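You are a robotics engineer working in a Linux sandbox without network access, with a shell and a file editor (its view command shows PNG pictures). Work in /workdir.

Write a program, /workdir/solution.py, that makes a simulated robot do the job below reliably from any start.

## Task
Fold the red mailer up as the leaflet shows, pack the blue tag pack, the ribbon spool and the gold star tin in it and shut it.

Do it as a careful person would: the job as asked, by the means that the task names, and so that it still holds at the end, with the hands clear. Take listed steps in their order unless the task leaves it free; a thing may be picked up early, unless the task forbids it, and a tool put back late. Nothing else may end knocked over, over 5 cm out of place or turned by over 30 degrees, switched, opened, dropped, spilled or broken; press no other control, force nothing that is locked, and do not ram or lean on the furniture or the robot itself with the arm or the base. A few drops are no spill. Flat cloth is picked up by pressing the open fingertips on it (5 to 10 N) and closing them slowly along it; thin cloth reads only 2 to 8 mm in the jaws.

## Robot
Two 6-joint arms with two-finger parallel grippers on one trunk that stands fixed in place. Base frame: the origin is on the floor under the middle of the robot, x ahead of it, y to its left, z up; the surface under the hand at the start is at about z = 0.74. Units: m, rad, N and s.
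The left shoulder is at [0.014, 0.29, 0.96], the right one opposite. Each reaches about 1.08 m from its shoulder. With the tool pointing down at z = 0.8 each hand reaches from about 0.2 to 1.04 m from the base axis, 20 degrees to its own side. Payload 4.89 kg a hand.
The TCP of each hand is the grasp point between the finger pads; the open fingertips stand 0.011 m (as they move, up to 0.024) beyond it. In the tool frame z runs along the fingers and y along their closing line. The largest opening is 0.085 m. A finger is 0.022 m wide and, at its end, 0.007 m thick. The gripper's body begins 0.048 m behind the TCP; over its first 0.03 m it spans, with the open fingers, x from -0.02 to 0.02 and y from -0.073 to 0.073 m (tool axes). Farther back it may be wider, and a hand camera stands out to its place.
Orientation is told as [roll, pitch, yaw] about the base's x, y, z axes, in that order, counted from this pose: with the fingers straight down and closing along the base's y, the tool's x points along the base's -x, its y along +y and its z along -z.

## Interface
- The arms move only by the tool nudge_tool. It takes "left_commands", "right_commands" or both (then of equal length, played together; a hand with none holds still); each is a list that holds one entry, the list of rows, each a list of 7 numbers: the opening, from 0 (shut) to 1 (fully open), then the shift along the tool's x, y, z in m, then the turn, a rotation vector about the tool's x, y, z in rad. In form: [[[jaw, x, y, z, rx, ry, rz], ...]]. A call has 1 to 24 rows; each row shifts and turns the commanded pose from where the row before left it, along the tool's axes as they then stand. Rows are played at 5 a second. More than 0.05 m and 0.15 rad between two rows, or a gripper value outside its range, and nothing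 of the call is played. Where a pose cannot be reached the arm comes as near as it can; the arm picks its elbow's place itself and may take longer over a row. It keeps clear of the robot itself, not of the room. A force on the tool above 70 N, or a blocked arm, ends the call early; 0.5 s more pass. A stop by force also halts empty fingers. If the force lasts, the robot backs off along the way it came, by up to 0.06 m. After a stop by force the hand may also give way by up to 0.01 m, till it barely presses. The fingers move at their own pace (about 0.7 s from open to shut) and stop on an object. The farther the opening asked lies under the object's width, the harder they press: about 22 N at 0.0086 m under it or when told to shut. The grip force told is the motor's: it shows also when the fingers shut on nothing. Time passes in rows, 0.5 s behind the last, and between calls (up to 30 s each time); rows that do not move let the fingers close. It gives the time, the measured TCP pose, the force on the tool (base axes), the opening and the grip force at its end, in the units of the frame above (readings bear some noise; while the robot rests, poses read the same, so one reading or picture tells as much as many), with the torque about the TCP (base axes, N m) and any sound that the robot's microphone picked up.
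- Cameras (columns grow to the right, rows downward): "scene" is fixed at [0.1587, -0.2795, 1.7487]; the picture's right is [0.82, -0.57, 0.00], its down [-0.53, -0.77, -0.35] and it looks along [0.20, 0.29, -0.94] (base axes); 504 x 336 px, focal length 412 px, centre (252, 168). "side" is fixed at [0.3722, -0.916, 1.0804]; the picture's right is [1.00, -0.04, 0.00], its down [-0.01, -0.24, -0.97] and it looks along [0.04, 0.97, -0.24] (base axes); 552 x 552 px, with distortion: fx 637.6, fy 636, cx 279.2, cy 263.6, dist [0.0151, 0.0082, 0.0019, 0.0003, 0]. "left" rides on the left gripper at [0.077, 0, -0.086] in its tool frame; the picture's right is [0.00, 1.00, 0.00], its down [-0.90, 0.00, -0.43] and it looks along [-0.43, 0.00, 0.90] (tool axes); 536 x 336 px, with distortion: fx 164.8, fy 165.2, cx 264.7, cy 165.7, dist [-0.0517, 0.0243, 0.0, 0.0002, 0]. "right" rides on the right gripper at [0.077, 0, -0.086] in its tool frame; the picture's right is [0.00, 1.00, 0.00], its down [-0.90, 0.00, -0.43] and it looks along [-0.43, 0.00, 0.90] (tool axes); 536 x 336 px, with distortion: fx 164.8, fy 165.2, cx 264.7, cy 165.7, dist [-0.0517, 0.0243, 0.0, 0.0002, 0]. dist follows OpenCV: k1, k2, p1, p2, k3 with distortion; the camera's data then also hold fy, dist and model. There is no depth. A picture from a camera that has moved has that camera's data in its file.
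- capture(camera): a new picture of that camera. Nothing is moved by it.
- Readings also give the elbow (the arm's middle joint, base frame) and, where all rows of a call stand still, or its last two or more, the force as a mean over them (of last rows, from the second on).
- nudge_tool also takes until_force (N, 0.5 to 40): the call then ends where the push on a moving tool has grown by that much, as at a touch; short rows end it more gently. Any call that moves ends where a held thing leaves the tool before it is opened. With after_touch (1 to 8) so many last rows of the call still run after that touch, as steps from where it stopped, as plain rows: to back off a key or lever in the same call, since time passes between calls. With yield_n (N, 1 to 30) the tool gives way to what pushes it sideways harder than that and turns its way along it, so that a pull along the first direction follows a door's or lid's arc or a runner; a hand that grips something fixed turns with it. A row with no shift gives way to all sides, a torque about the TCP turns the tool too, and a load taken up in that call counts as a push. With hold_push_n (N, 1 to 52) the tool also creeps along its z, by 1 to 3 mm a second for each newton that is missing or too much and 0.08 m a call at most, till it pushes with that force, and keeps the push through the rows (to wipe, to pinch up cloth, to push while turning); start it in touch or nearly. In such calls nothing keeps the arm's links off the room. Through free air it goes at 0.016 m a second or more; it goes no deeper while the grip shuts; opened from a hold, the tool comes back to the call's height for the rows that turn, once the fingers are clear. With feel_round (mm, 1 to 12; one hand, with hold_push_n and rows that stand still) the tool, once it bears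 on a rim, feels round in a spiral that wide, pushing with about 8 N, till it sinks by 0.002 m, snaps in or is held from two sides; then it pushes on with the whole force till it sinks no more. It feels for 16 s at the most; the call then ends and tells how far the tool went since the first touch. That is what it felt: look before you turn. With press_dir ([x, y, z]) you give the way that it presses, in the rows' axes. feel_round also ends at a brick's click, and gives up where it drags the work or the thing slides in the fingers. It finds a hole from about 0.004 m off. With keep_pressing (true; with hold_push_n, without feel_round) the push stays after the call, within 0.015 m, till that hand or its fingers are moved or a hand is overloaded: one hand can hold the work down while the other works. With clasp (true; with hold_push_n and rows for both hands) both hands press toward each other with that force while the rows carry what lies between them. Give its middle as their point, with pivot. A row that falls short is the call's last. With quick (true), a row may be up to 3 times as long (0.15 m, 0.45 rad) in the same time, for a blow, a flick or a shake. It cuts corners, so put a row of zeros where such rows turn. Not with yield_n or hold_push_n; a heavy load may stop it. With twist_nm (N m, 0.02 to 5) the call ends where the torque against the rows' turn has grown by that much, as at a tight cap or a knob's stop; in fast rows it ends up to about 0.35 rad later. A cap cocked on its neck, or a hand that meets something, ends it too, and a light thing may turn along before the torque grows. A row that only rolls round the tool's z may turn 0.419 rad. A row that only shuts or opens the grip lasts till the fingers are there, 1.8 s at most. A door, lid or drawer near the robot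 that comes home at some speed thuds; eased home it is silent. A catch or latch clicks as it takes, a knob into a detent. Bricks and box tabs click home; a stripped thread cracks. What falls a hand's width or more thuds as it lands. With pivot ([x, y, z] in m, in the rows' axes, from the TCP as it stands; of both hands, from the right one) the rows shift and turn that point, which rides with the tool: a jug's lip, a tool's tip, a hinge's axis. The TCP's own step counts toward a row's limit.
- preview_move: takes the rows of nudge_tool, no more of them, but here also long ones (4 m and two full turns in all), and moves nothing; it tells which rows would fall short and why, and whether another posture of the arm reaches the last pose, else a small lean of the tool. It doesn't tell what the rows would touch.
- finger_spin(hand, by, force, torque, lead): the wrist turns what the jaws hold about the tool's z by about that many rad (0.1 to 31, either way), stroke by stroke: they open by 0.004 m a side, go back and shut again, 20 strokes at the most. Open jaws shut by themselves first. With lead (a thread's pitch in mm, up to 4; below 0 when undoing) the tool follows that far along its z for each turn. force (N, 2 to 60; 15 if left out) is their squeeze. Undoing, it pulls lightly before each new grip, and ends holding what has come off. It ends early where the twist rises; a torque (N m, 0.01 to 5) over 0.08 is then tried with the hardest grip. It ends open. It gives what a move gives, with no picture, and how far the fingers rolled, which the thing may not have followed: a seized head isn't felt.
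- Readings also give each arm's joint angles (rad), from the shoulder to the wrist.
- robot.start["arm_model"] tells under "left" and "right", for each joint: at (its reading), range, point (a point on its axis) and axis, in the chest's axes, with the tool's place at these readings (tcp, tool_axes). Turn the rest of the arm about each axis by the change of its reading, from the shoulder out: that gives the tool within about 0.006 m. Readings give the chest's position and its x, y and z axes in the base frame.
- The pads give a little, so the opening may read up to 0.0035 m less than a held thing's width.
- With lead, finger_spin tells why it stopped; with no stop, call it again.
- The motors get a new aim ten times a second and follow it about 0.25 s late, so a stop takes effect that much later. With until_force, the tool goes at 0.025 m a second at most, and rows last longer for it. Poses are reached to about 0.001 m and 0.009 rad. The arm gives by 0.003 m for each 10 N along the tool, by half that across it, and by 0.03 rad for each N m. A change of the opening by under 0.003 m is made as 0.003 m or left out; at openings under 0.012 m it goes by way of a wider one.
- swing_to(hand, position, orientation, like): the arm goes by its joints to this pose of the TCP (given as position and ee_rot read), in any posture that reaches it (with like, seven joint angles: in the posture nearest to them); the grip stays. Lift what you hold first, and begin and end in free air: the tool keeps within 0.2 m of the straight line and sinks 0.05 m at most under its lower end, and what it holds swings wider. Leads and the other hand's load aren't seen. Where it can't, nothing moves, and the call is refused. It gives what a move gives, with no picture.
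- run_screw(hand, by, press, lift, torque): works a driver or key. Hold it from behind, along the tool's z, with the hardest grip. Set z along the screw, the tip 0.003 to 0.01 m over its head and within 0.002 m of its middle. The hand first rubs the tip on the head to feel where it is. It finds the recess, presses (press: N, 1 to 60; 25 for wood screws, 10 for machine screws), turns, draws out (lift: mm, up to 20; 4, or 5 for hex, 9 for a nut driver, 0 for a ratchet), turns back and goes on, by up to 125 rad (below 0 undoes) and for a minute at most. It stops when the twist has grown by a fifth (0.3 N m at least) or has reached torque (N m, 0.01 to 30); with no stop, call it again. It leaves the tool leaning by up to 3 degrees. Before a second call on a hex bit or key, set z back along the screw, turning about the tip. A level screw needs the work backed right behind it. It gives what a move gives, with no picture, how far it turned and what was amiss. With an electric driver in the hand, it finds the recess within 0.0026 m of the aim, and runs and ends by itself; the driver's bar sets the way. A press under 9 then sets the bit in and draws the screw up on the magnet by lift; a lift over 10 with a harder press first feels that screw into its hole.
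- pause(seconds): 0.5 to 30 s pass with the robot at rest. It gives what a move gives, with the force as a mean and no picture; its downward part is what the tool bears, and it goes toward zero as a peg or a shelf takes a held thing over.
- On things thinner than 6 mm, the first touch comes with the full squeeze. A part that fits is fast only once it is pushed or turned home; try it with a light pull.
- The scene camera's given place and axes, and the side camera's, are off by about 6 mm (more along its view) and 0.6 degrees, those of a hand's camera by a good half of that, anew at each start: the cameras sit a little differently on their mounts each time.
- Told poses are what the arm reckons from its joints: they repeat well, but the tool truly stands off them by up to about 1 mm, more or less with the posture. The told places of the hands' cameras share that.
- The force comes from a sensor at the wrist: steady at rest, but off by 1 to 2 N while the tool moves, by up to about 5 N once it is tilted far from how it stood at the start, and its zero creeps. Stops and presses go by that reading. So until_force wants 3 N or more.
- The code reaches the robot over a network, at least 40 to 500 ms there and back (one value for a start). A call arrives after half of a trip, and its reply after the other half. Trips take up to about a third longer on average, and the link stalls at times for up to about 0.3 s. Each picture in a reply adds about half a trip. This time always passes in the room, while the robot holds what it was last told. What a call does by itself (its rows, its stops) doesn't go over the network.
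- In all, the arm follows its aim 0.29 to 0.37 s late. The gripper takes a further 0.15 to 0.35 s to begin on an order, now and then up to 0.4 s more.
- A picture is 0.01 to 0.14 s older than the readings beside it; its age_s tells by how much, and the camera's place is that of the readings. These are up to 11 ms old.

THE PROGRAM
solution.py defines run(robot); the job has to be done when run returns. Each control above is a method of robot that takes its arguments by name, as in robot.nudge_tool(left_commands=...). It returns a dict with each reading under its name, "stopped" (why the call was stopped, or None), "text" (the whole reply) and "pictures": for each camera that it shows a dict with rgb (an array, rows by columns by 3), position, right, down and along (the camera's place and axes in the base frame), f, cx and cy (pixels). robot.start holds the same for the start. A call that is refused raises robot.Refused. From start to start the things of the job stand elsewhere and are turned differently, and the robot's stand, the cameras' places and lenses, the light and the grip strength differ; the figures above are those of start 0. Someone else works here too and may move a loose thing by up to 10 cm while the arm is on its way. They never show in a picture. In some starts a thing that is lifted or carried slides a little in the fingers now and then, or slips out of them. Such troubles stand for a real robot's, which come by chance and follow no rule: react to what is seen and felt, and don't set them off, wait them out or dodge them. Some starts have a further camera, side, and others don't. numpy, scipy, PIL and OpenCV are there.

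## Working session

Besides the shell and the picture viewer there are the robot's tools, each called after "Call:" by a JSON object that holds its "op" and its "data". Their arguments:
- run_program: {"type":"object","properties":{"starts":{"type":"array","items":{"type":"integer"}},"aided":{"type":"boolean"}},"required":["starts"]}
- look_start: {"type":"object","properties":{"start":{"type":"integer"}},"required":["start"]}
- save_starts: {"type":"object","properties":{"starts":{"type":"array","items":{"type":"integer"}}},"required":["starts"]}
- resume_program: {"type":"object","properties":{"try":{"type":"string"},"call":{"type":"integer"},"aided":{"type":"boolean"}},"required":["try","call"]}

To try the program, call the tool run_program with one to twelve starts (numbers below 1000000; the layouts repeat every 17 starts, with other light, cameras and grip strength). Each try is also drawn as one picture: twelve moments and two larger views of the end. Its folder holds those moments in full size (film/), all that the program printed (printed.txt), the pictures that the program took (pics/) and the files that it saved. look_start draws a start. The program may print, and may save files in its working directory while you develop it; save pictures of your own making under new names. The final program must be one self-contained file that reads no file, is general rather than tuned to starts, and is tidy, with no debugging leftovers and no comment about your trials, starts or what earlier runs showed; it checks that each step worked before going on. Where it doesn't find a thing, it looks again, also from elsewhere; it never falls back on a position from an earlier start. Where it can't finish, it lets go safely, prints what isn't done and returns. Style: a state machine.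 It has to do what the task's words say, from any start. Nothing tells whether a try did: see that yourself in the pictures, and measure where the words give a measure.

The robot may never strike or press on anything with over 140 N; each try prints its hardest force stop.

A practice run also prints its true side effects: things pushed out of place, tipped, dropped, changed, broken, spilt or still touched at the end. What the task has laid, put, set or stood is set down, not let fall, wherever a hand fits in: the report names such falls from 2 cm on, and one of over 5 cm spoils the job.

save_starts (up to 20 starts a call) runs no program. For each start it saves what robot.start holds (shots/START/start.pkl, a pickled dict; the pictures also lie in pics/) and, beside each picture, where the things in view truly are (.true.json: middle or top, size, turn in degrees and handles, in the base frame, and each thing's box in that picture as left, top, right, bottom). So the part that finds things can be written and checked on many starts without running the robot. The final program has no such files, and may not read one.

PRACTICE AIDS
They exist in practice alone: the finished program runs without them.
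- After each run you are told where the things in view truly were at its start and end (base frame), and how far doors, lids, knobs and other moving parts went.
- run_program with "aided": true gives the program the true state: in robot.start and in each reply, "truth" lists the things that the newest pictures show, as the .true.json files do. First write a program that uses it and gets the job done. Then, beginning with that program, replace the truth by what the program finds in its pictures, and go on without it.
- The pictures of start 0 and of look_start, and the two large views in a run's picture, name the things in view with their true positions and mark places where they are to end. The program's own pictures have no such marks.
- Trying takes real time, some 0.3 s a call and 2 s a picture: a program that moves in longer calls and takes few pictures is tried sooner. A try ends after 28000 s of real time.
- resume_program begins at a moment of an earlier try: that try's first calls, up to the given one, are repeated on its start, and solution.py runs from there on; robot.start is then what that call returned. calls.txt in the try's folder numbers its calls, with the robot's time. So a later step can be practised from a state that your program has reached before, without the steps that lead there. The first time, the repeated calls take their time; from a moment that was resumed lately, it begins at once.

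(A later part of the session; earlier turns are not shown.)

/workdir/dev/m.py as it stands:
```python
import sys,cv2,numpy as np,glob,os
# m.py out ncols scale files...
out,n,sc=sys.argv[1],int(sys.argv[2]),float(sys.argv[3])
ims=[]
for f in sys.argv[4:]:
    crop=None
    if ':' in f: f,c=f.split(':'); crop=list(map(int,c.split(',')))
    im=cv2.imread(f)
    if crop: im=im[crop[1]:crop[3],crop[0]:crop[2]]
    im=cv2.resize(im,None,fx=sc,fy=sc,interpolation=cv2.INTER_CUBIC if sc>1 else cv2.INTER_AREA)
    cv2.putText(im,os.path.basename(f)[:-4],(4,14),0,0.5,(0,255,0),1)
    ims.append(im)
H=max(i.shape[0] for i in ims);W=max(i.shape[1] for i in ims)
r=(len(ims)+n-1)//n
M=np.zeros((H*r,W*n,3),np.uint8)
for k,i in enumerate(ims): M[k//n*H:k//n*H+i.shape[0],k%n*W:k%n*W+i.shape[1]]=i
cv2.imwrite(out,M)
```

Call:
{"op": "resume_program", "data": {"try": "036_start9", "call": 204, "aided": true}}

```text
start 9: the program ran to its end; ended at 497 s after 29 calls; force stops 0; side effects: none; picture: runs/038_start9/film.png
truly, at the start (base frame, m): red mailer middle [0.441, 0.099, 0.741], turned -81.0 degrees; blue tag pack middle [0.577, -0.21, 0.756], turned -80.0 degrees; red mailer inside top [0.445, 0.1, 0.743], turned -81.0 degrees; ribbon spool middle [0.399, -0.24, 0.756], turned -80.0 degrees; gold star tin middle [0.488, -0.225, 0.756], turned -80.0 degrees; red mailer back wall middle [0.538, 0.115, 0.741], turned to -0.0 degrees (shut 90.0, open 0.0); red mailer left back ear middle [0.518, 0.231, 0.741], turned to 0.0 degrees (shut 90.0, open 0.0); red mailer lid middle [0.633, 0.131, 0.741], turned to -0.0 degrees (shut 90.0, open 0.0); red mailer left lid wing middle [0.616, 0.239, 0.741], turned to 0.0 degrees (shut 90.0, open 0.0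); red mailer left outer wall middle [0.42, 0.227, 0.741], turned to 0.0 degrees (shut 90.0, open 0.0); red mailer right back ear middle [0.556, -0.001, 0.741], turned to 0.0 degrees (shut 90.0, open 0.0); red mailer right lid wing middle [0.651, 0.023, 0.741], turned to 0.0 degrees (shut 90.0, open 0.0); red mailer left wall top middle [0.414, 0.267, 0.741], turned to 0.0 degrees (shut 90.0, open 0.0); goods board middle [0.488, -0.225, 0.744], turned -80.0 degrees; red mailer tuck flap middle [0.725, 0.146, 0.741], turned to -0.0 degrees (shut 90.0, open 0.0); red mailer right outer wall middle [0.463, -0.029, 0.741], turned to 0.0 degrees (shut 90.0, open 0.0)
truly, at the end (base frame, m): red mailer middle [0.637, 0.134, 0.741], turned -91.0 degrees; blue tag pack middle [0.577, -0.21, 0.756], turned -80.0 degrees; ribbon spool middle [0.399, -0.24, 0.756], turned -80.0 degrees; gold star tin middle [0.488, -0.225, 0.756], turned -80.0 degrees; red mailer right wall top middle [0.636, 0.044, 0.814], turned to 92.8 degrees (shut 90.0, open 0.0); red mailer right lid wing middle [0.637, 0.055, 0.785], turned to 95.8 degrees (shut 90.0, open 0.0); red mailer right outer wall middle [0.635, 0.04, 0.778], turned to 89.6 degrees (shut 90.0, open 0.0); red mailer right inner wall middle [0.636, 0.048, 0.778], turned to 86.6 degrees (shut 90.0, open 0.0); red mailer lid middle [0.637, 0.134, 0.812], turned to 91.2 degrees (shut 90.0, open 0.0); red mailer front wall middle [0.575, 0.135, 0.778], turned to 89.3 degrees (shut 90.0, open 0.0); red mailer left wall top middle [0.639, 0.224, 0.815], turned to 87.5 degrees (shut 90.0, open 0.0); red mailer left outer wall middle [0.639, 0.227, 0.778], turned to 89.6 degrees (shut 90.0, open 0.0); red mailer left lid wing middle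 [0.64, 0.213, 0.785], turned to 95.2 degrees (shut 90.0, open 0.0); red mailer left inner wall middle [0.639, 0.22, 0.779], turned to 91.9 degrees (shut 90.0, open 0.0); red mailer back wall middle [0.698, 0.133, 0.778], turned to 91.0 degrees (shut 90.0, open 0.0); goods board middle [0.488, -0.225, 0.744], turned -80.0 degrees
truly, parts that move: red mailer back wall turns from 90 (shut) to 0 (open) degrees: -0 at the start, -0 to 91 on the way, 91 at the end; red mailer left back ear turns from 90 (shut) to 0 (open) degrees: 0 at the start, 0 to 89.6 on the way, 89.6 at the end; red mailer lid turns from 90 (shut) to 0 (open) degrees: -0 at the start, -0.1 to 91.2 on the way, 91.2 at the end; red mailer left lid wing turns from 90 (shut) to 0 (open) degrees: 0 at the start, 0 to 95.3 on the way, 95.2 at the end; red mailer left outer wall turns from 90 (shut) to 0 (open) degrees: 0 at the start, 0 to 89.7 on the way, 89.6 at the end; red mailer right back ear turns from 90 (shut) to 0 (open) degrees: 0 at the start, 0 to 0 on the way, 0 at the end; red mailer right lid wing turns from 90 (shut) to 0 (open) degrees: 0 at the start, 0 to 95.9 on the way, 95.8 at the end; red mailer left wall top turns from 90 (shut) to 0 (open) degrees: 0 at the start, 0 to 87.6 on the way, 87.5 at the end
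#206 pinch t=438.7 |r 19.8,54.3,237.1 e-0.2,0.5,-0.3 F1.6,0.1,2.6 w2.9  >> F=90 B=90 lid=1 tuck=10 Rw=96 Lw=95 Rt=93 Ri=86 Lo=90 Lt=88 Li=92 @0,1,2 y-91
#207 f55 t=440.6 |r 20.2,24.6,219.7 e0.2,-0.8,0.4 F0.2,-1.0,4.8 w2.9  >> F=90 B=90 lid=2 tuck=54 Rw=96 Lw=95 Rt=93 Ri=86 Lo=90 Lt=88 Li=92 @0,1,2 y-91
#208 flap t=442.8 |r 20.4,17.2,195.6 e0.4,-0.4,0.1 F2.2,-1.8,4.3 w2.9  >> F=90 B=89 lid=2 tuck=87 Rw=96 Lw=95 Rt=93 Ri=86 Lo=90 Lt=88 Li=92 @0,1,2 y-91
>> F=90 B=89 lid=2 tuck=87 Rw=96 Lw=95 LBe=90 Rt=93 Lo=90 Lt=88 Li=92 @0,1,2 y-91
#210 free t=446.4 |r 19.3,-6.7,258.2 e-0.7,0.1,-1.8 F0.2,0.4,-0.1 w33.9  >> F=90 B=89 lid=1 tuck=45 Rw=96 Lw=95 LBe=90 Rt=93 Lo=90 Lt=88 Li=92 @0,1,2 y-91
>> 
#213 f80 t=450.4 |r 9.7,42.1,208.7 e-0.3,0.1,-0.1 F0.4,-1.0,3.1 w54.1  >> F=90 B=90 lid=5 tuck=72 Rw=96 Lw=95 LBe=90 Rt=93 Lo=90 Lt=88 Li=92 @0,1,1 y-91
#214 f107 t=451.6 |r 9.7,47.6,187.4 e-0.3,-0.3,0.5 F-1.3,-1.9,4.0 w54.4  >> F=90 B=90 lid=2 tuck=104 Rw=96 Lw=95 LBe=90 Rt=93 Lo=90 Lt=88 Li=92 @0,1,1 y-91
>> F=90 B=90 lid=2 tuck=104 Rw=96 Lw=95 Rt=93 Ri=86 Lo=90 Lt=88 Li=92 @0,1,1 y-91
#216 l20 t=453.6 |r 9.8,3.9,170.6 e-0.2,0.6,0.5 F0.2,0.4,4.0 w40.3  >> F=90 B=91 lid=20 tuck=106 Rw=96 Lw=95 Rt=93 Ri=86 Lo=90 Lt=88 Li=92 @0,1,1 y-91
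>> 
#218 l50 t=456.4 |r 10.1,-22.8,125.5 e0.1,-0.4,1.7 F-0.1,-2.6,6.0 w45.4  >> F=90 lid=50 tuck=107 Rw=96 Lw=95 Ro=90 Rt=93 Ri=86 Lo=90 Lt=88 Li=92 @0,1,1 y-91
>> 
#220 l60 t=458.2 |r 9.6,-26.5,113.9 e-0.4,-0.5,1.0 F-1.6,-2.8,4.9 w46.4  >> F=90 lid=58 tuck=107 Rw=96 Lw=95 Ro=90 Rt=93 Ri=86 Lo=90 Lt=88 Li=92 @0,1,1 y-91
#221 l68 t=459.4 |r 9.8,-30.5,103.5 e-0.2,-0.2,1.3 F-0.1,-3.0,5.2 w46.1  >> F=90 lid=67 tuck=104 Rw=96 Lw=95 Ro=90 Rt=93 Ri=86 Lo=90 Lt=88 Li=92 @0,1,1 y-91
>> 
#223 l85 t=461.1 |r 10.0,-61.0,93.2 e0.0,1.0,0.3 F-0.3,1.3,2.2 w60.8  >> F=89 lid=84 tuck=95 Rw=96 Lw=95 Ro=90 Rt=93 Ri=87 Lo=90 Lt=88 Li=92 @0,1,1 y-91
>> 
#225 shut t=462.8 |r 10.1,-59.1,79.1 e0.1,3.1,4.3 F0.5,2.5,11.0 w61.4  >> F=89 lid=91 tuck=88 Rw=96 Lw=95 Ro=90 Rt=93 Ri=87 Lo=90 Lt=88 Li=92 @0,1,1 y-91
>> 
#227 pause t=471.5  >> 
#228 free t=472.9 |r 110.5,-61.4,173.8 e0.5,0.7,-1.0 F-0.5,-0.5,1.1 w60.5  >> F=89 B=91 lid=91 tuck=88 Rw=96 Lw=95 Ro=90 Rt=93 Lo=90 Lt=88 Li=92 @0,1,2 y-91
#230  t=476.3 |l -200.5,-29.8,199.8 e-0.5,0.2,-0.2 F-1.0,0.8,0.2  >> F=89 lid=91 tuck=88 Rw=96 Lw=95 Ro=90 Rt=93 Ri=87 Lo=90 Lt=88 Li=92 @0,1,1 y-91
#231 pause t=496.8  >> 
>> F=89 B=91 lid=91 tuck=88 Rw=96 Lw=95 Ro=90 Rt=93 Ri=87 Lo=90 Lt=88 Li=92 @0,1,1 y-91
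```

```bash
cd /workdir
cat tmp/lay.py; cat dev/ortho.py; python - <<'EOF'
import json,glob,pickle,numpy as np
for n in range(17):
    d={}
    for f in glob.glob(f'/workdir/shots/{n}/pics/*.true.json'):
        for t in json.load(open(f))['things']: d[t['name']]=t
    st=pickle.load(open(f'/workdir/shots/{n}/start.pkl','rb'))
    m=d['red mailer']; b=d.get('goods board')
    print(n,np.round(m['centre'],3),m['yaw'],m.get('size'),'| board',b and (np.round(b['centre'][:2],2),b['yaw']),'| L',np.round(st['left_position'],2),'R',np.round(st['right_position'],2),list(st['pictures']),np.round(st['chest position'],3))
print(d.keys())
EOF
```

```text
import sys,json,glob,cv2,numpy as np
sys.path.insert(0,'dev'); from ortho import *
ims=[]
for s in range(17):
    d={}
    for f in glob.glob(f'shots/{s}/pics/*.true.json'):
        for t in json.load(open(f))['things']: d[t['name']]=t
    im=ortho(f'shots/{s}/pics/000_scene.png',(0,0),-90,(-0.7,0.6),(0.05,1.25),0.74,0.004)
    px=lambda x,y:(int((-y+0.7)/0.004),int((1.25-x)/0.004))
    for n,col in(('goods board',(0,255,255)),('mailer leaflet',(255,0,255)),('red mailer',(0,255,0))):
        if n in d:
            t=d[n];a=np.radians(t['yaw']);u=np.array([np.cos(a),np.sin(a)]);v=np.array([-u[1],u[0]])
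            P=[px(*(np.array(t['centre'][:2])+i*u*t['size'][0]/2+j*v*t['size'][1]/2)) for i,j in((1,1),(1,-1),(-1,-1),(-1,1))]
            cv2.polylines(im,[np.array(P)],True,col,1)
    for y in(-.42,.42): cv2.circle(im,px(.06,y),75,(255,128,0),1)
    cv2.putText(im,str(s),(4,16),0,0.6,(0,255,0),2); ims.append(im)
ims.append(ims[0]*0)
cv2.imwrite('tmp/a.png',np.vstack([np.hstack(ims[i:i+6]) for i in range(0,18,6)]))
import json,cv2,numpy as np,sys
def proj(c,P):
    d=P-np.array(c['position']); z=d@np.array(c['along']); x=d@np.array(c['right'])/z; y=d@np.array(c['down'])/z
    k=c.get('dist',[0]*5); r2=x*x+y*y; s=1+k[0]*r2+k[1]*r2**2+k[4]*r2**3
    xd=x*s+2*k[2]*x*y+k[3]*(r2+2*x*x); yd=y*s+k[2]*(r2+2*y*y)+2*k[3]*x*y
    return np.stack([c['f']*xd+c['cx'],c.get('fy',c['f'])*yd+c['cy']],-1)
def ortho(f,c0,yaw,xr,yr,z,res):
    c=json.load(open(f[:-4]+'.json')); im=cv2.imread(f)
    X,Y=np.meshgrid(np.arange(xr[0],xr[1],res),np.arange(yr[1],yr[0],-res))
    a=np.radians(yaw); P=np.stack([c0[0]+np.cos(a)*X-np.sin(a)*Y,c0[1]+np.sin(a)*X+np.cos(a)*Y,X*0+z],-1)
    uv=proj(c,P).astype(np.float32)
    return cv2.remap(im,uv[...,0],uv[...,1],cv2.INTER_CUBIC)
0 [0.33  0.094 0.741] -75.0 [0.186, 0.123, 0.003] | board (array([ 0.37, -0.29]), -78.0) | L [0.55 0.1  1.07] R [ 0.58 -0.4   1.02] ['scene', 'right', 'left', 'side'] [-0.    0.    0.96]
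1 [0.365 0.1   0.741] -62.0 [0.186, 0.123, 0.003] | board None | L [0.64 0.14 0.99] R [ 0.69 -0.4   1.  ] ['scene', 'right', 'left', 'side'] [-0.    0.    0.96]
2 [0.338 0.142 0.741] -96.0 [0.186, 0.123, 0.003] | board (array([ 0.4 , -0.18]), -92.0) | L [0.66 0.17 1.01] R [ 0.63 -0.29  1.  ] ['scene', 'right', 'left', 'side'] [-0.   -0.    0.96]
3 [0.382 0.092 0.741] -62.0 [0.186, 0.123, 0.003] | board (array([ 0.44, -0.26]), -92.0) | L [0.64 0.13 1.04] R [ 0.62 -0.48  1.  ] ['scene', 'right', 'left', 'side'] [0.   0.   0.96]
4 [0.321 0.151 0.741] -104.0 [0.186, 0.123, 0.003] | board (array([ 0.38, -0.19]), -75.0) | L [0.69 0.27 0.98] R [ 0.65 -0.28  0.98] ['scene', 'right', 'left', 'side'] [-0.   -0.    0.96]
5 [0.429 0.119 0.741] -87.0 [0.186, 0.123, 0.003] | board (array([ 0.5 , -0.27]), -93.0) | L [0.54 0.14 0.98] R [ 0.6  -0.33  0.99] ['scene', 'right', 'left', 'side'] [0.   0.   0.96]
6 [0.422 0.112 0.741] -95.0 [0.186, 0.123, 0.003] | board (array([ 0.42, -0.31]), -161.0) | L [0.62 0.05 0.98] R [ 0.48 -0.39  1.05] ['scene', 'right', 'left', 'side'] [-0.    0.    0.96]
7 [0.394 0.166 0.741] -89.0 [0.186, 0.123, 0.003] | board None | L [0.64 0.25 1.01] R [ 0.68 -0.38  1.01] ['scene', 'right', 'left', 'side'] [-0.    0.    0.96]
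8 [0.459 0.168 0.741] -73.0 [0.186, 0.123, 0.003] | board None | L [0.54 0.14 1.04] R [ 0.58 -0.37  1.08] ['scene', 'right', 'left', 'side'] [ 0.   -0.    0.96]
9 [0.441 0.099 0.741] -81.0 [0.186, 0.123, 0.003] | board (array([ 0.49, -0.22]), -80.0) | L [0.54 0.15 1.03] R [ 0.66 -0.31  1.02] ['scene', 'right', 'left', 'side'] [-0.    0.    0.96]
10 [0.367 0.063 0.741] -120.0 [0.186, 0.123, 0.003] | board None | L [0.61 0.11 1.  ] R [ 0.56 -0.47  1.07] ['scene', 'right', 'left', 'side'] [-0.   -0.    0.96]
11 [0.406 0.103 0.741] -85.0 [0.186, 0.123, 0.003] | board (array([ 0.46, -0.29]), -87.0) | L [0.54 0.13 1.01] R [ 0.51 -0.37  1.07] ['scene', 'right', 'left', 'side'] [-0.    0.    0.96]
12 [0.319 0.172 0.741] -79.0 [0.186, 0.123, 0.003] | board (array([ 0.4 , -0.22]), -92.0) | L [0.65 0.3  1.01] R [ 0.65 -0.28  1.01] ['scene', 'right', 'left', 'side'] [0.   0.   0.96]
13 [0.453 0.184 0.741] -89.0 [0.186, 0.123, 0.003] | board None | L [0.59 0.26 1.02] R [ 0.69 -0.32  1.03] ['scene', 'right', 'left', 'side'] [-0.   -0.    0.96]
14 [0.447 0.252 0.741] -84.0 [0.186, 0.123, 0.003] | board (array([ 0.48, -0.14]), -86.0) | L [0.55 0.3  1.08] R [ 0.65 -0.24  0.98] ['scene', 'right', 'left', 'side'] [-0.    0.    0.96]
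15 [0.407 0.256 0.741] -68.0 [0.186, 0.123, 0.003] | board (array([ 0.47, -0.11]), -92.0) | L [0.56 0.43 1.08] R [ 0.67 -0.21  1.01] ['scene', 'right', 'left', 'side'] [-0.    0.    0.96]
16 [0.699 0.136 0.741] -129.0 [0.186, 0.123, 0.003] | board (array([ 0.49, -0.11]), -148.0) | L [0.6  0.23 1.04] R [ 0.69 -0.28  1.01] ['scene', 'right', 'left', 'side'] [-0.    0.    0.96]
dict_keys(['red mailer', 'blue tag pack', 'red mailer inside', 'ribbon spool', 'gold star tin', 'red mailer front wall', 'red mailer left front ear', 'red mailer right front ear', 'red mailer right lid wing', 'red mailer left outer wall', 'red mailer right outer wall', 'red mailer left wall top', 'goods board', 'red mailer right back ear', 'red mailer right wall top', 'red mailer back wall'])
```

```bash
cd /workdir; python dev/m.py tmp/a.png 4 0.8 $(for n in $(seq 0 16); do echo shots/$n/pics/000_scene.png; done); ls tmp | head -50
```

```text
a.png
b.png
lay.py
m1.png
m2.png
m3.png
mont.py
t.py
```

View /workdir/tmp/a.png

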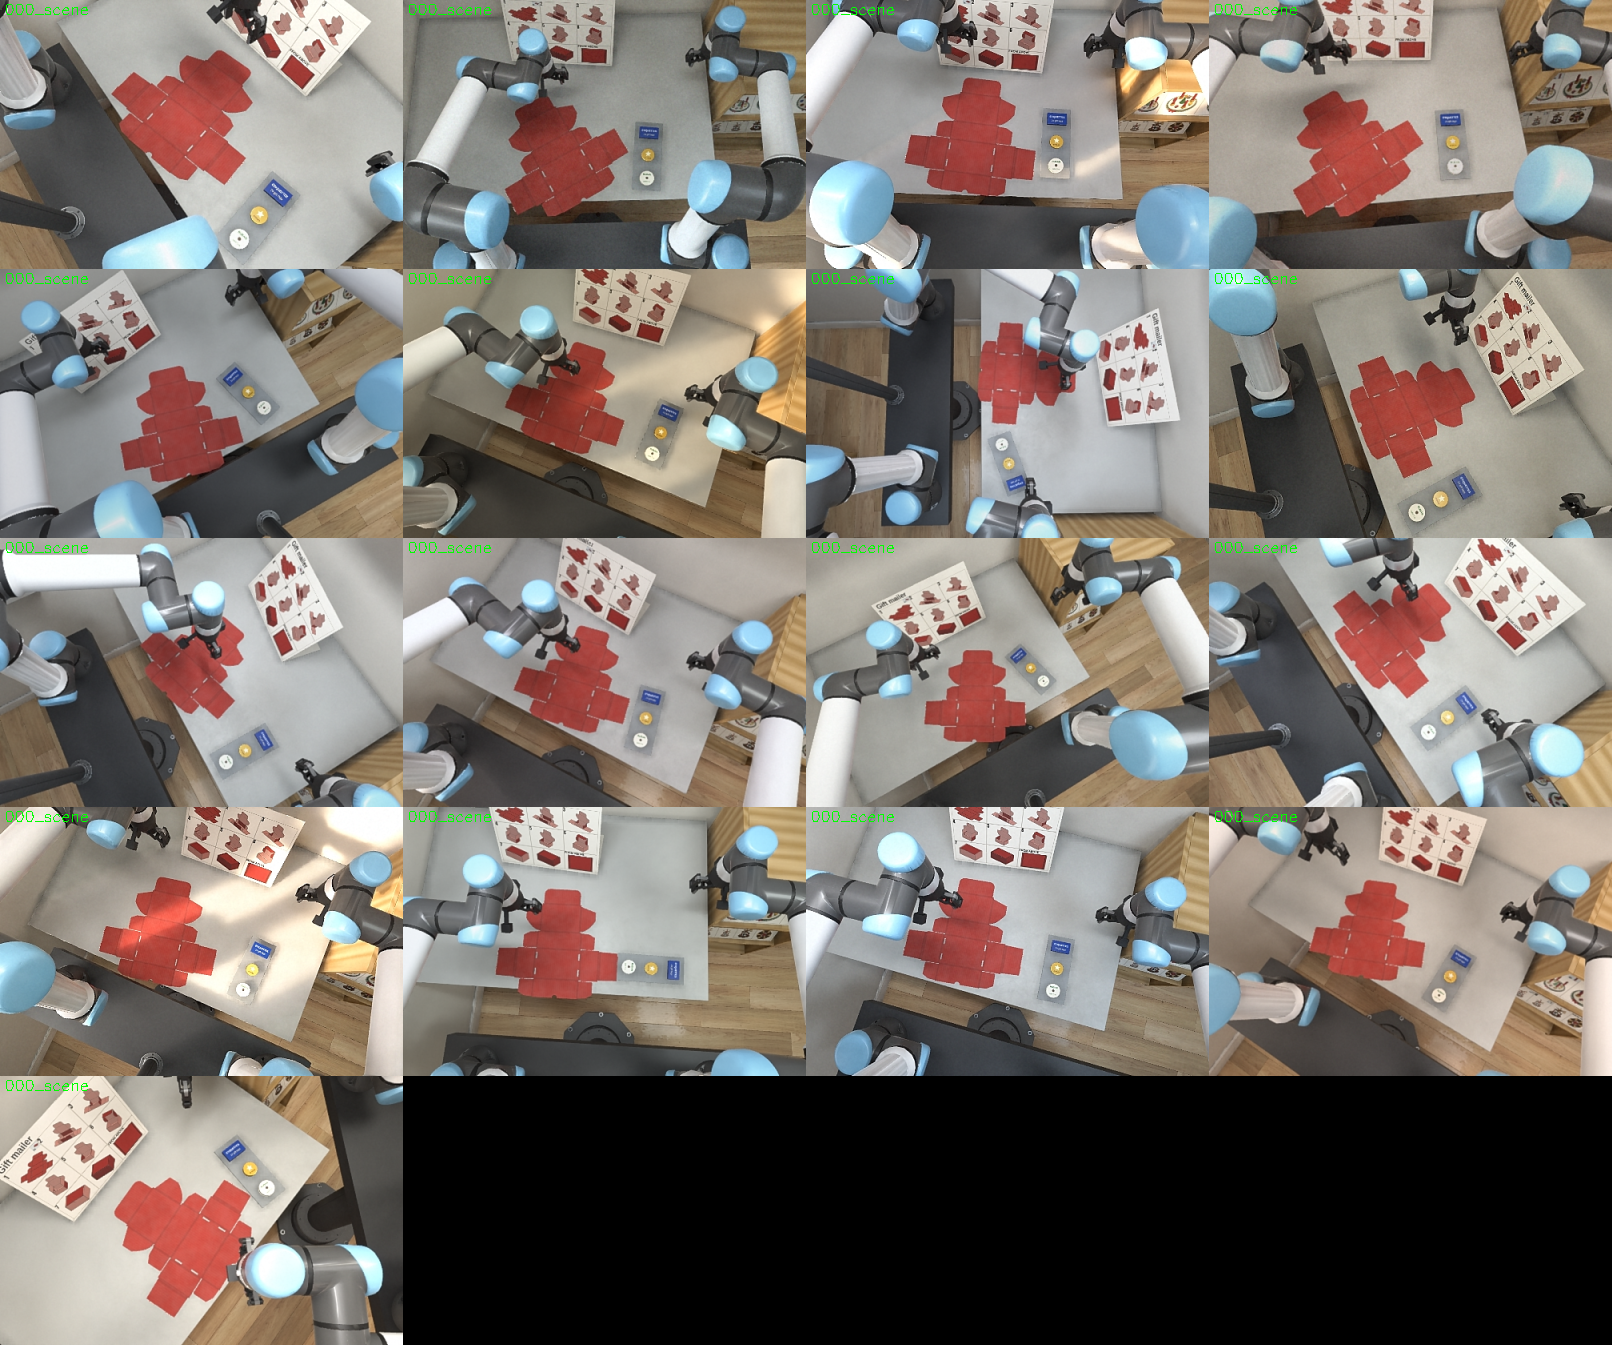

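```bash
cd /workdir; python tmp/lay.py; python - <<'EOF'
import json,glob,pickle,numpy as np
for n in range(17):
    d={}
    for f in glob.glob(f'/workdir/shots/{n}/pics/*.true.json'):
        for t in json.load(open(f))['things']: d[t['name']]=t
    m=d['red mailer']; l=d.get('mailer leaflet')
    print(n,np.round(m['centre'][:2],2),m['yaw'],l and (np.round(l['centre'],2),l['yaw'],l['size']),[np.round(d[k]['centre'][:2],2).tolist() for k in('blue tag pack','gold star tin','ribbon spool') if k in d],[d[k]['size'] for k in('blue tag pack','gold star tin','ribbon spool') if k in d] if n in(0,5,16) else '')
EOF
```

```text
0 [0.33 0.09] -75.0 (array([0.82, 0.15, 0.87]), -84.0, [0.42, 0.193, 0.265]) [[0.46, -0.27], [0.37, -0.29], [0.28, -0.31]] [[0.075, 0.045, 0.016], [0.05, 0.05, 0.016], [0.054, 0.054, 0.016]]
1 [0.36 0.1 ] -62.0 (array([0.91, 0.11, 0.87]), -95.0, [0.42, 0.193, 0.265]) [[0.5, -0.22], [0.42, -0.22], [0.33, -0.21]] 
2 [0.34 0.14] -96.0 (array([0.8 , 0.07, 0.87]), -94.0, [0.42, 0.193, 0.265]) [[0.49, -0.19], [0.4, -0.18], [0.31, -0.18]] 
3 [0.38 0.09] -62.0 (array([ 0.91, -0.01,  0.87]), -94.0, [0.42, 0.193, 0.265]) [[0.53, -0.26], [0.44, -0.26], [0.35, -0.25]] 
4 [0.32 0.15] -104.0 (array([0.83, 0.24, 0.87]), -79.0, [0.42, 0.193, 0.265]) [[0.46, -0.16], [0.38, -0.19], [0.29, -0.21]] 
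5 [0.43 0.12] -87.0 None [[0.59, -0.28], [0.5, -0.27], [0.41, -0.27]] [[0.075, 0.045, 0.016], [0.05, 0.05, 0.016], [0.054, 0.054, 0.016]]
6 [0.42 0.11] -95.0 None [[0.45, -0.4], [0.42, -0.31], [0.39, -0.22]] 
7 [0.39 0.17] -89.0 (array([0.91, 0.19, 0.87]), -91.0, [0.42, 0.193, 0.265]) [[0.52, -0.18], [0.43, -0.19], [0.34, -0.2]] 
8 [0.46 0.17] -73.0 None [[0.6, -0.25], [0.51, -0.24], [0.42, -0.24]] 
9 [0.44 0.1 ] -81.0 None [[0.58, -0.21], [0.49, -0.22], [0.4, -0.24]] 
10 [0.37 0.06] -120.0 (array([ 0.88, -0.01,  0.87]), -89.0, [0.42, 0.193, 0.265]) [[0.52, -0.26], [0.43, -0.28], [0.34, -0.31]] 
11 [0.41 0.1 ] -85.0 None [[0.55, -0.28], [0.46, -0.29], [0.37, -0.29]] 
12 [0.32 0.17] -79.0 (array([0.85, 0.05, 0.87]), -88.0, [0.42, 0.193, 0.265]) [[0.49, -0.22], [0.4, -0.22], [0.31, -0.22]] 
13 [0.45 0.18] -89.0 None [[0.46, -0.28], [0.46, -0.2], [0.46, -0.1]] 
14 [0.45 0.25] -84.0 None [[0.57, -0.13], [0.48, -0.14], [0.39, -0.14]] 
15 [0.41 0.26] -68.0 None [[0.56, -0.12], [0.47, -0.11], [0.38, -0.11]] 
16 [0.7  0.14] -129.0 None [[0.54, -0.19], [0.49, -0.11], [0.45, -0.04]] [[0.075, 0.045, 0.016], [0.05, 0.05, 0.016], [0.054, 0.054, 0.016]]
```

View /workdir/tmp/a.png

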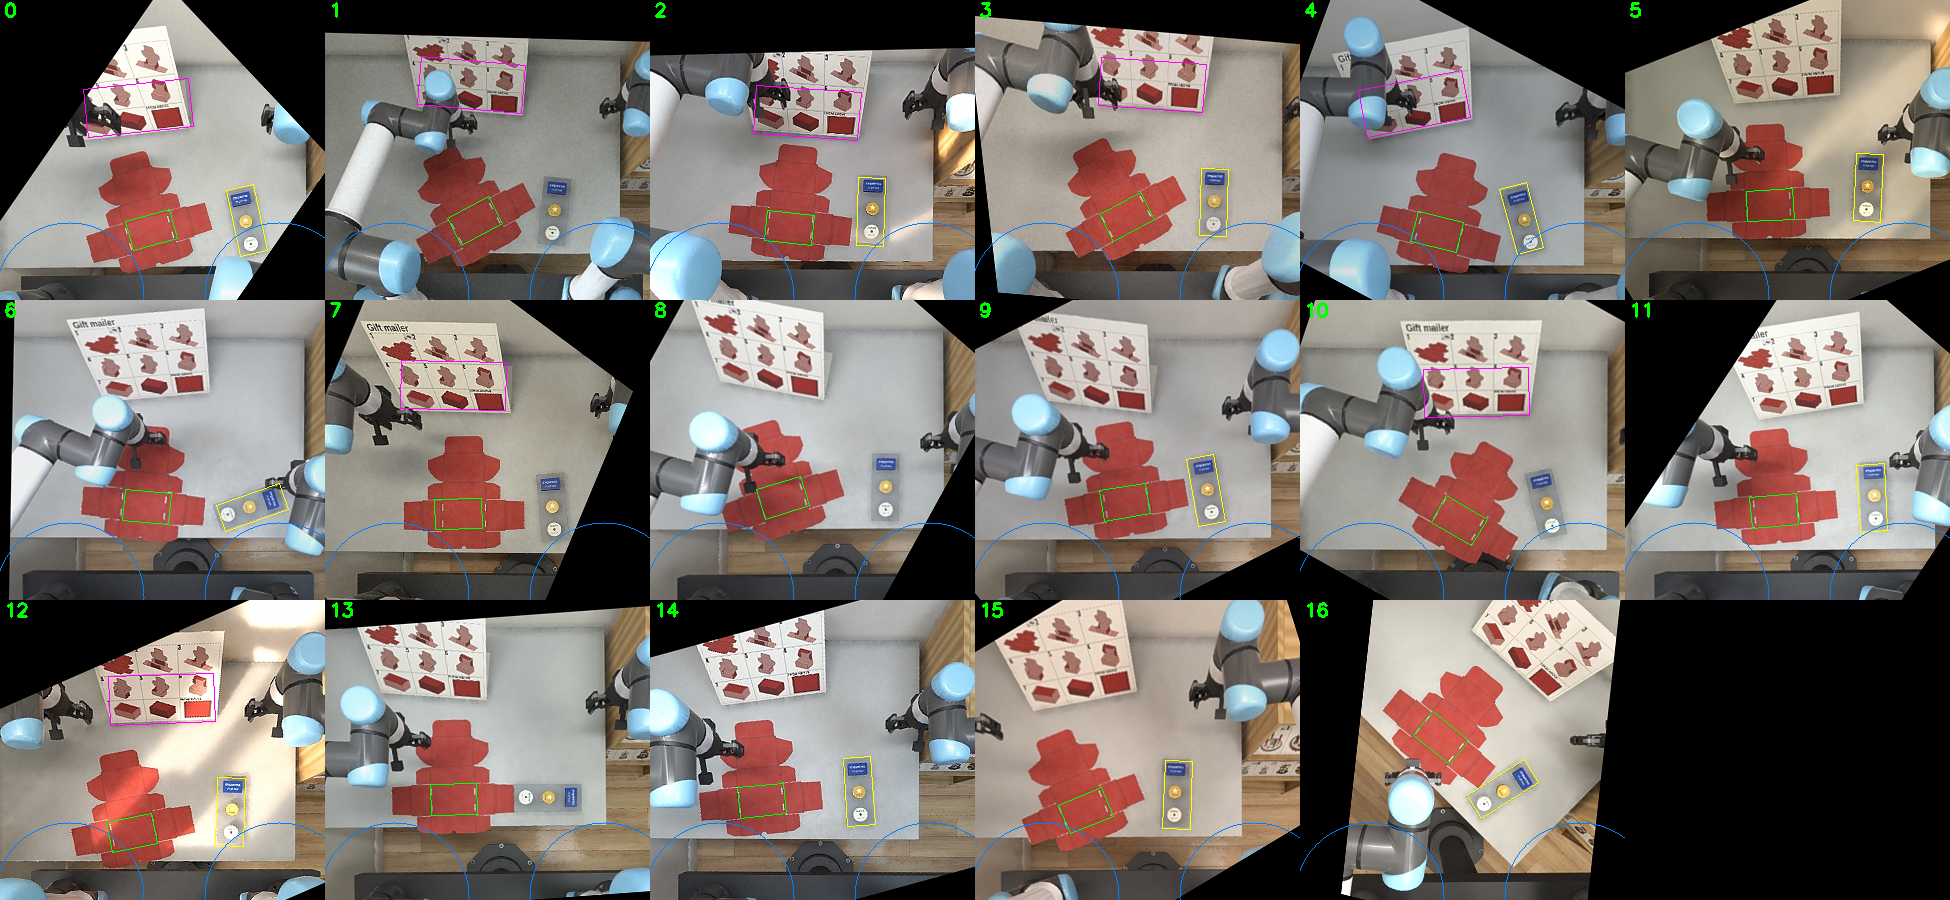

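```bash
cd /workdir
ls runs/*/pics | grep -E "left.png|right.png" | wc -l; ls -d runs/*/pics/*left.png runs/*/pics/*right.png | tail -30; cat dev/m.py; python dev/m.py tmp/a.png 3 1 shots/{2,5,12,8,9,16}/pics/000_left.png; cat shots/12/pics/000_left.json
```

```text
53
runs/008_start9/pics/000_right.png
runs/009_start9/pics/000_left.png
runs/009_start9/pics/000_right.png
runs/009_start9/pics/002_left.png
runs/009_start9/pics/005_left.png
runs/009_start9/pics/007_left.png
runs/010_start9/pics/000_left.png
runs/010_start9/pics/000_right.png
runs/011_start9/pics/000_left.png
runs/011_start9/pics/000_right.png
runs/014_start0/pics/000_left.png
runs/014_start0/pics/000_right.png
runs/015_start14/pics/000_left.png
runs/015_start14/pics/000_right.png
runs/015_start9/pics/000_left.png
runs/015_start9/pics/000_right.png
runs/016_start9/pics/000_left.png
runs/016_start9/pics/000_right.png
runs/018_start7/pics/000_left.png
runs/018_start7/pics/000_right.png
runs/019_start7/pics/000_left.png
runs/019_start7/pics/000_right.png
runs/020_start7/pics/000_left.png
runs/020_start7/pics/000_right.png
runs/021_start9/pics/000_left.png
runs/021_start9/pics/000_right.png
runs/024_start9/pics/126_right.png
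runs/030_start9/pics/147_left.png
runs/030_start9/pics/154_left.png
runs/031_start9/pics/156_left.png
import sys,cv2,numpy as np,glob,os
# m.py out ncols scale files...
out,n,sc=sys.argv[1],int(sys.argv[2]),float(sys.argv[3])
ims=[]
for f in sys.argv[4:]:
    crop=None
    if ':' in f: f,c=f.split(':'); crop=list(map(int,c.split(',')))
    im=cv2.imread(f)
    if crop: im=im[crop[1]:crop[3],crop[0]:crop[2]]
    im=cv2.resize(im,None,fx=sc,fy=sc,interpolation=cv2.INTER_CUBIC if sc>1 else cv2.INTER_AREA)
    cv2.putText(im,os.path.basename(f)[:-4],(4,14),0,0.5,(0,255,0),1)
    ims.append(im)
H=max(i.shape[0] for i in ims);W=max(i.shape[1] for i in ims)
r=(len(ims)+n-1)//n
M=np.zeros((H*r,W*n,3),np.uint8)
for k,i in enumerate(ims): M[k//n*H:k//n*H+i.shape[0],k%n*W:k%n*W+i.shape[1]]=i
cv2.imwrite(out,M)
{"position": [0.5717, 0.2972, 1.0962], "right": [0.0007, 1.0, -0.0017], "down": [0.9032, 0.0001, 0.4292], "along": [0.4292, -0.0019, -0.9032], "f": 164.8, "cx": 264.7, "cy": 165.7, "fy": 165.2, "dist": [-0.0517, 0.0243, 0.0, 0.0002, 0], "model": "radial", "age_s": 0.118}
```

View /workdir/tmp/a.png

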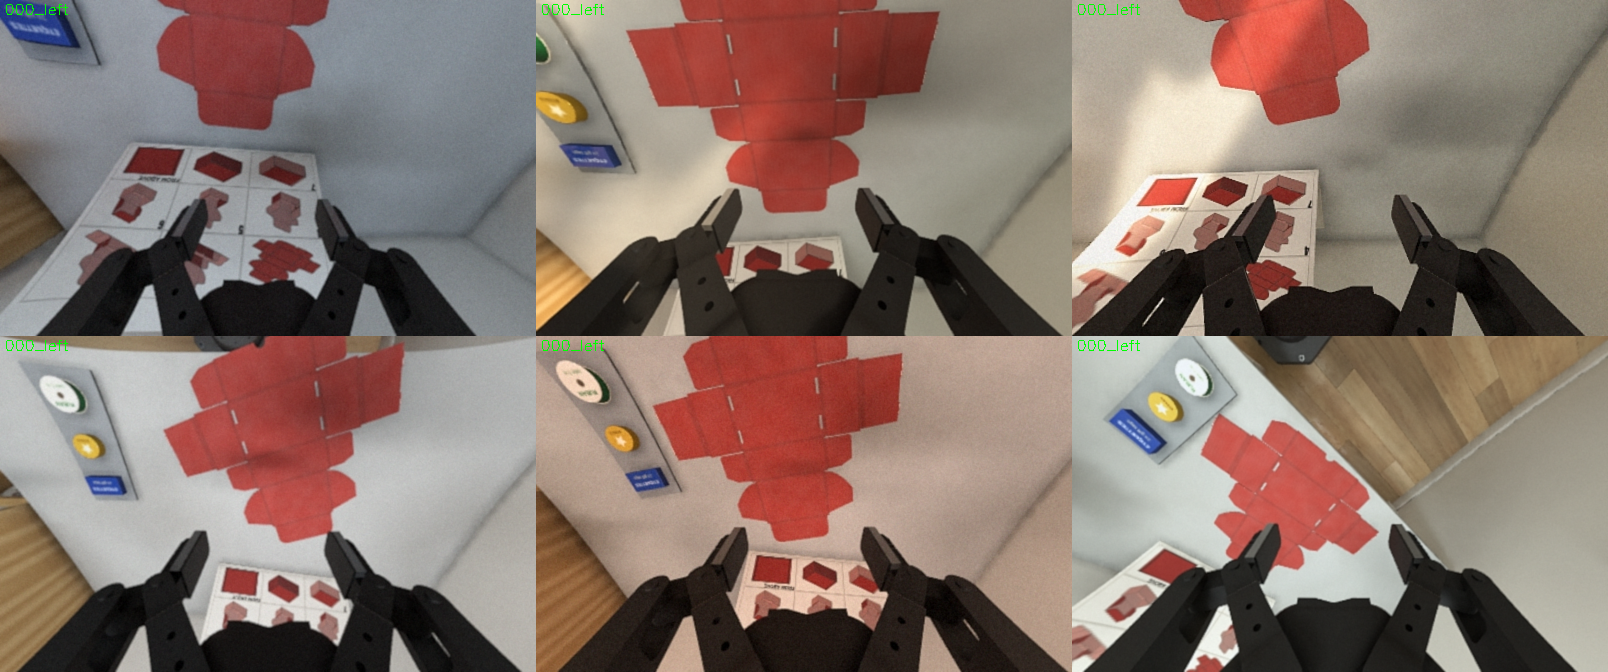

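```bash
cd /workdir; ls runs/038_start9/pics runs/038_start9/film; python dev/m.py tmp/a.png 2 3 shots/5/pics/000_left.png:80,0,420,220 runs/030_start9/pics/154_left.png:100,0,440,220 runs/038_start9/pics/$(ls runs/038_start9/pics | grep side.png | head -1):240,120,500,340  runs/038_start9/pics/$(ls runs/038_start9/pics | grep side.png | tail -1):240,120,500,340
```

```text
runs/038_start9/film:
00_429s.png
01_429s.png
02_452s.png
03_452s.png
04_452s.png
05_476s.png
06_476s.png
07_497s.png
08_497s.png
09_497s.png
10_497s.png
11_497s.png

runs/038_start9/pics:
259_side.json
259_side.png
261_side.json
261_side.png
266_side.json
266_side.png
268_side.json
268_side.png
270_side.json
270_side.png
273_side.json
273_side.png
275_side.json
275_side.png
277_side.json
277_side.png
284_side.json
284_side.png
285_scene.json
285_scene.png
```

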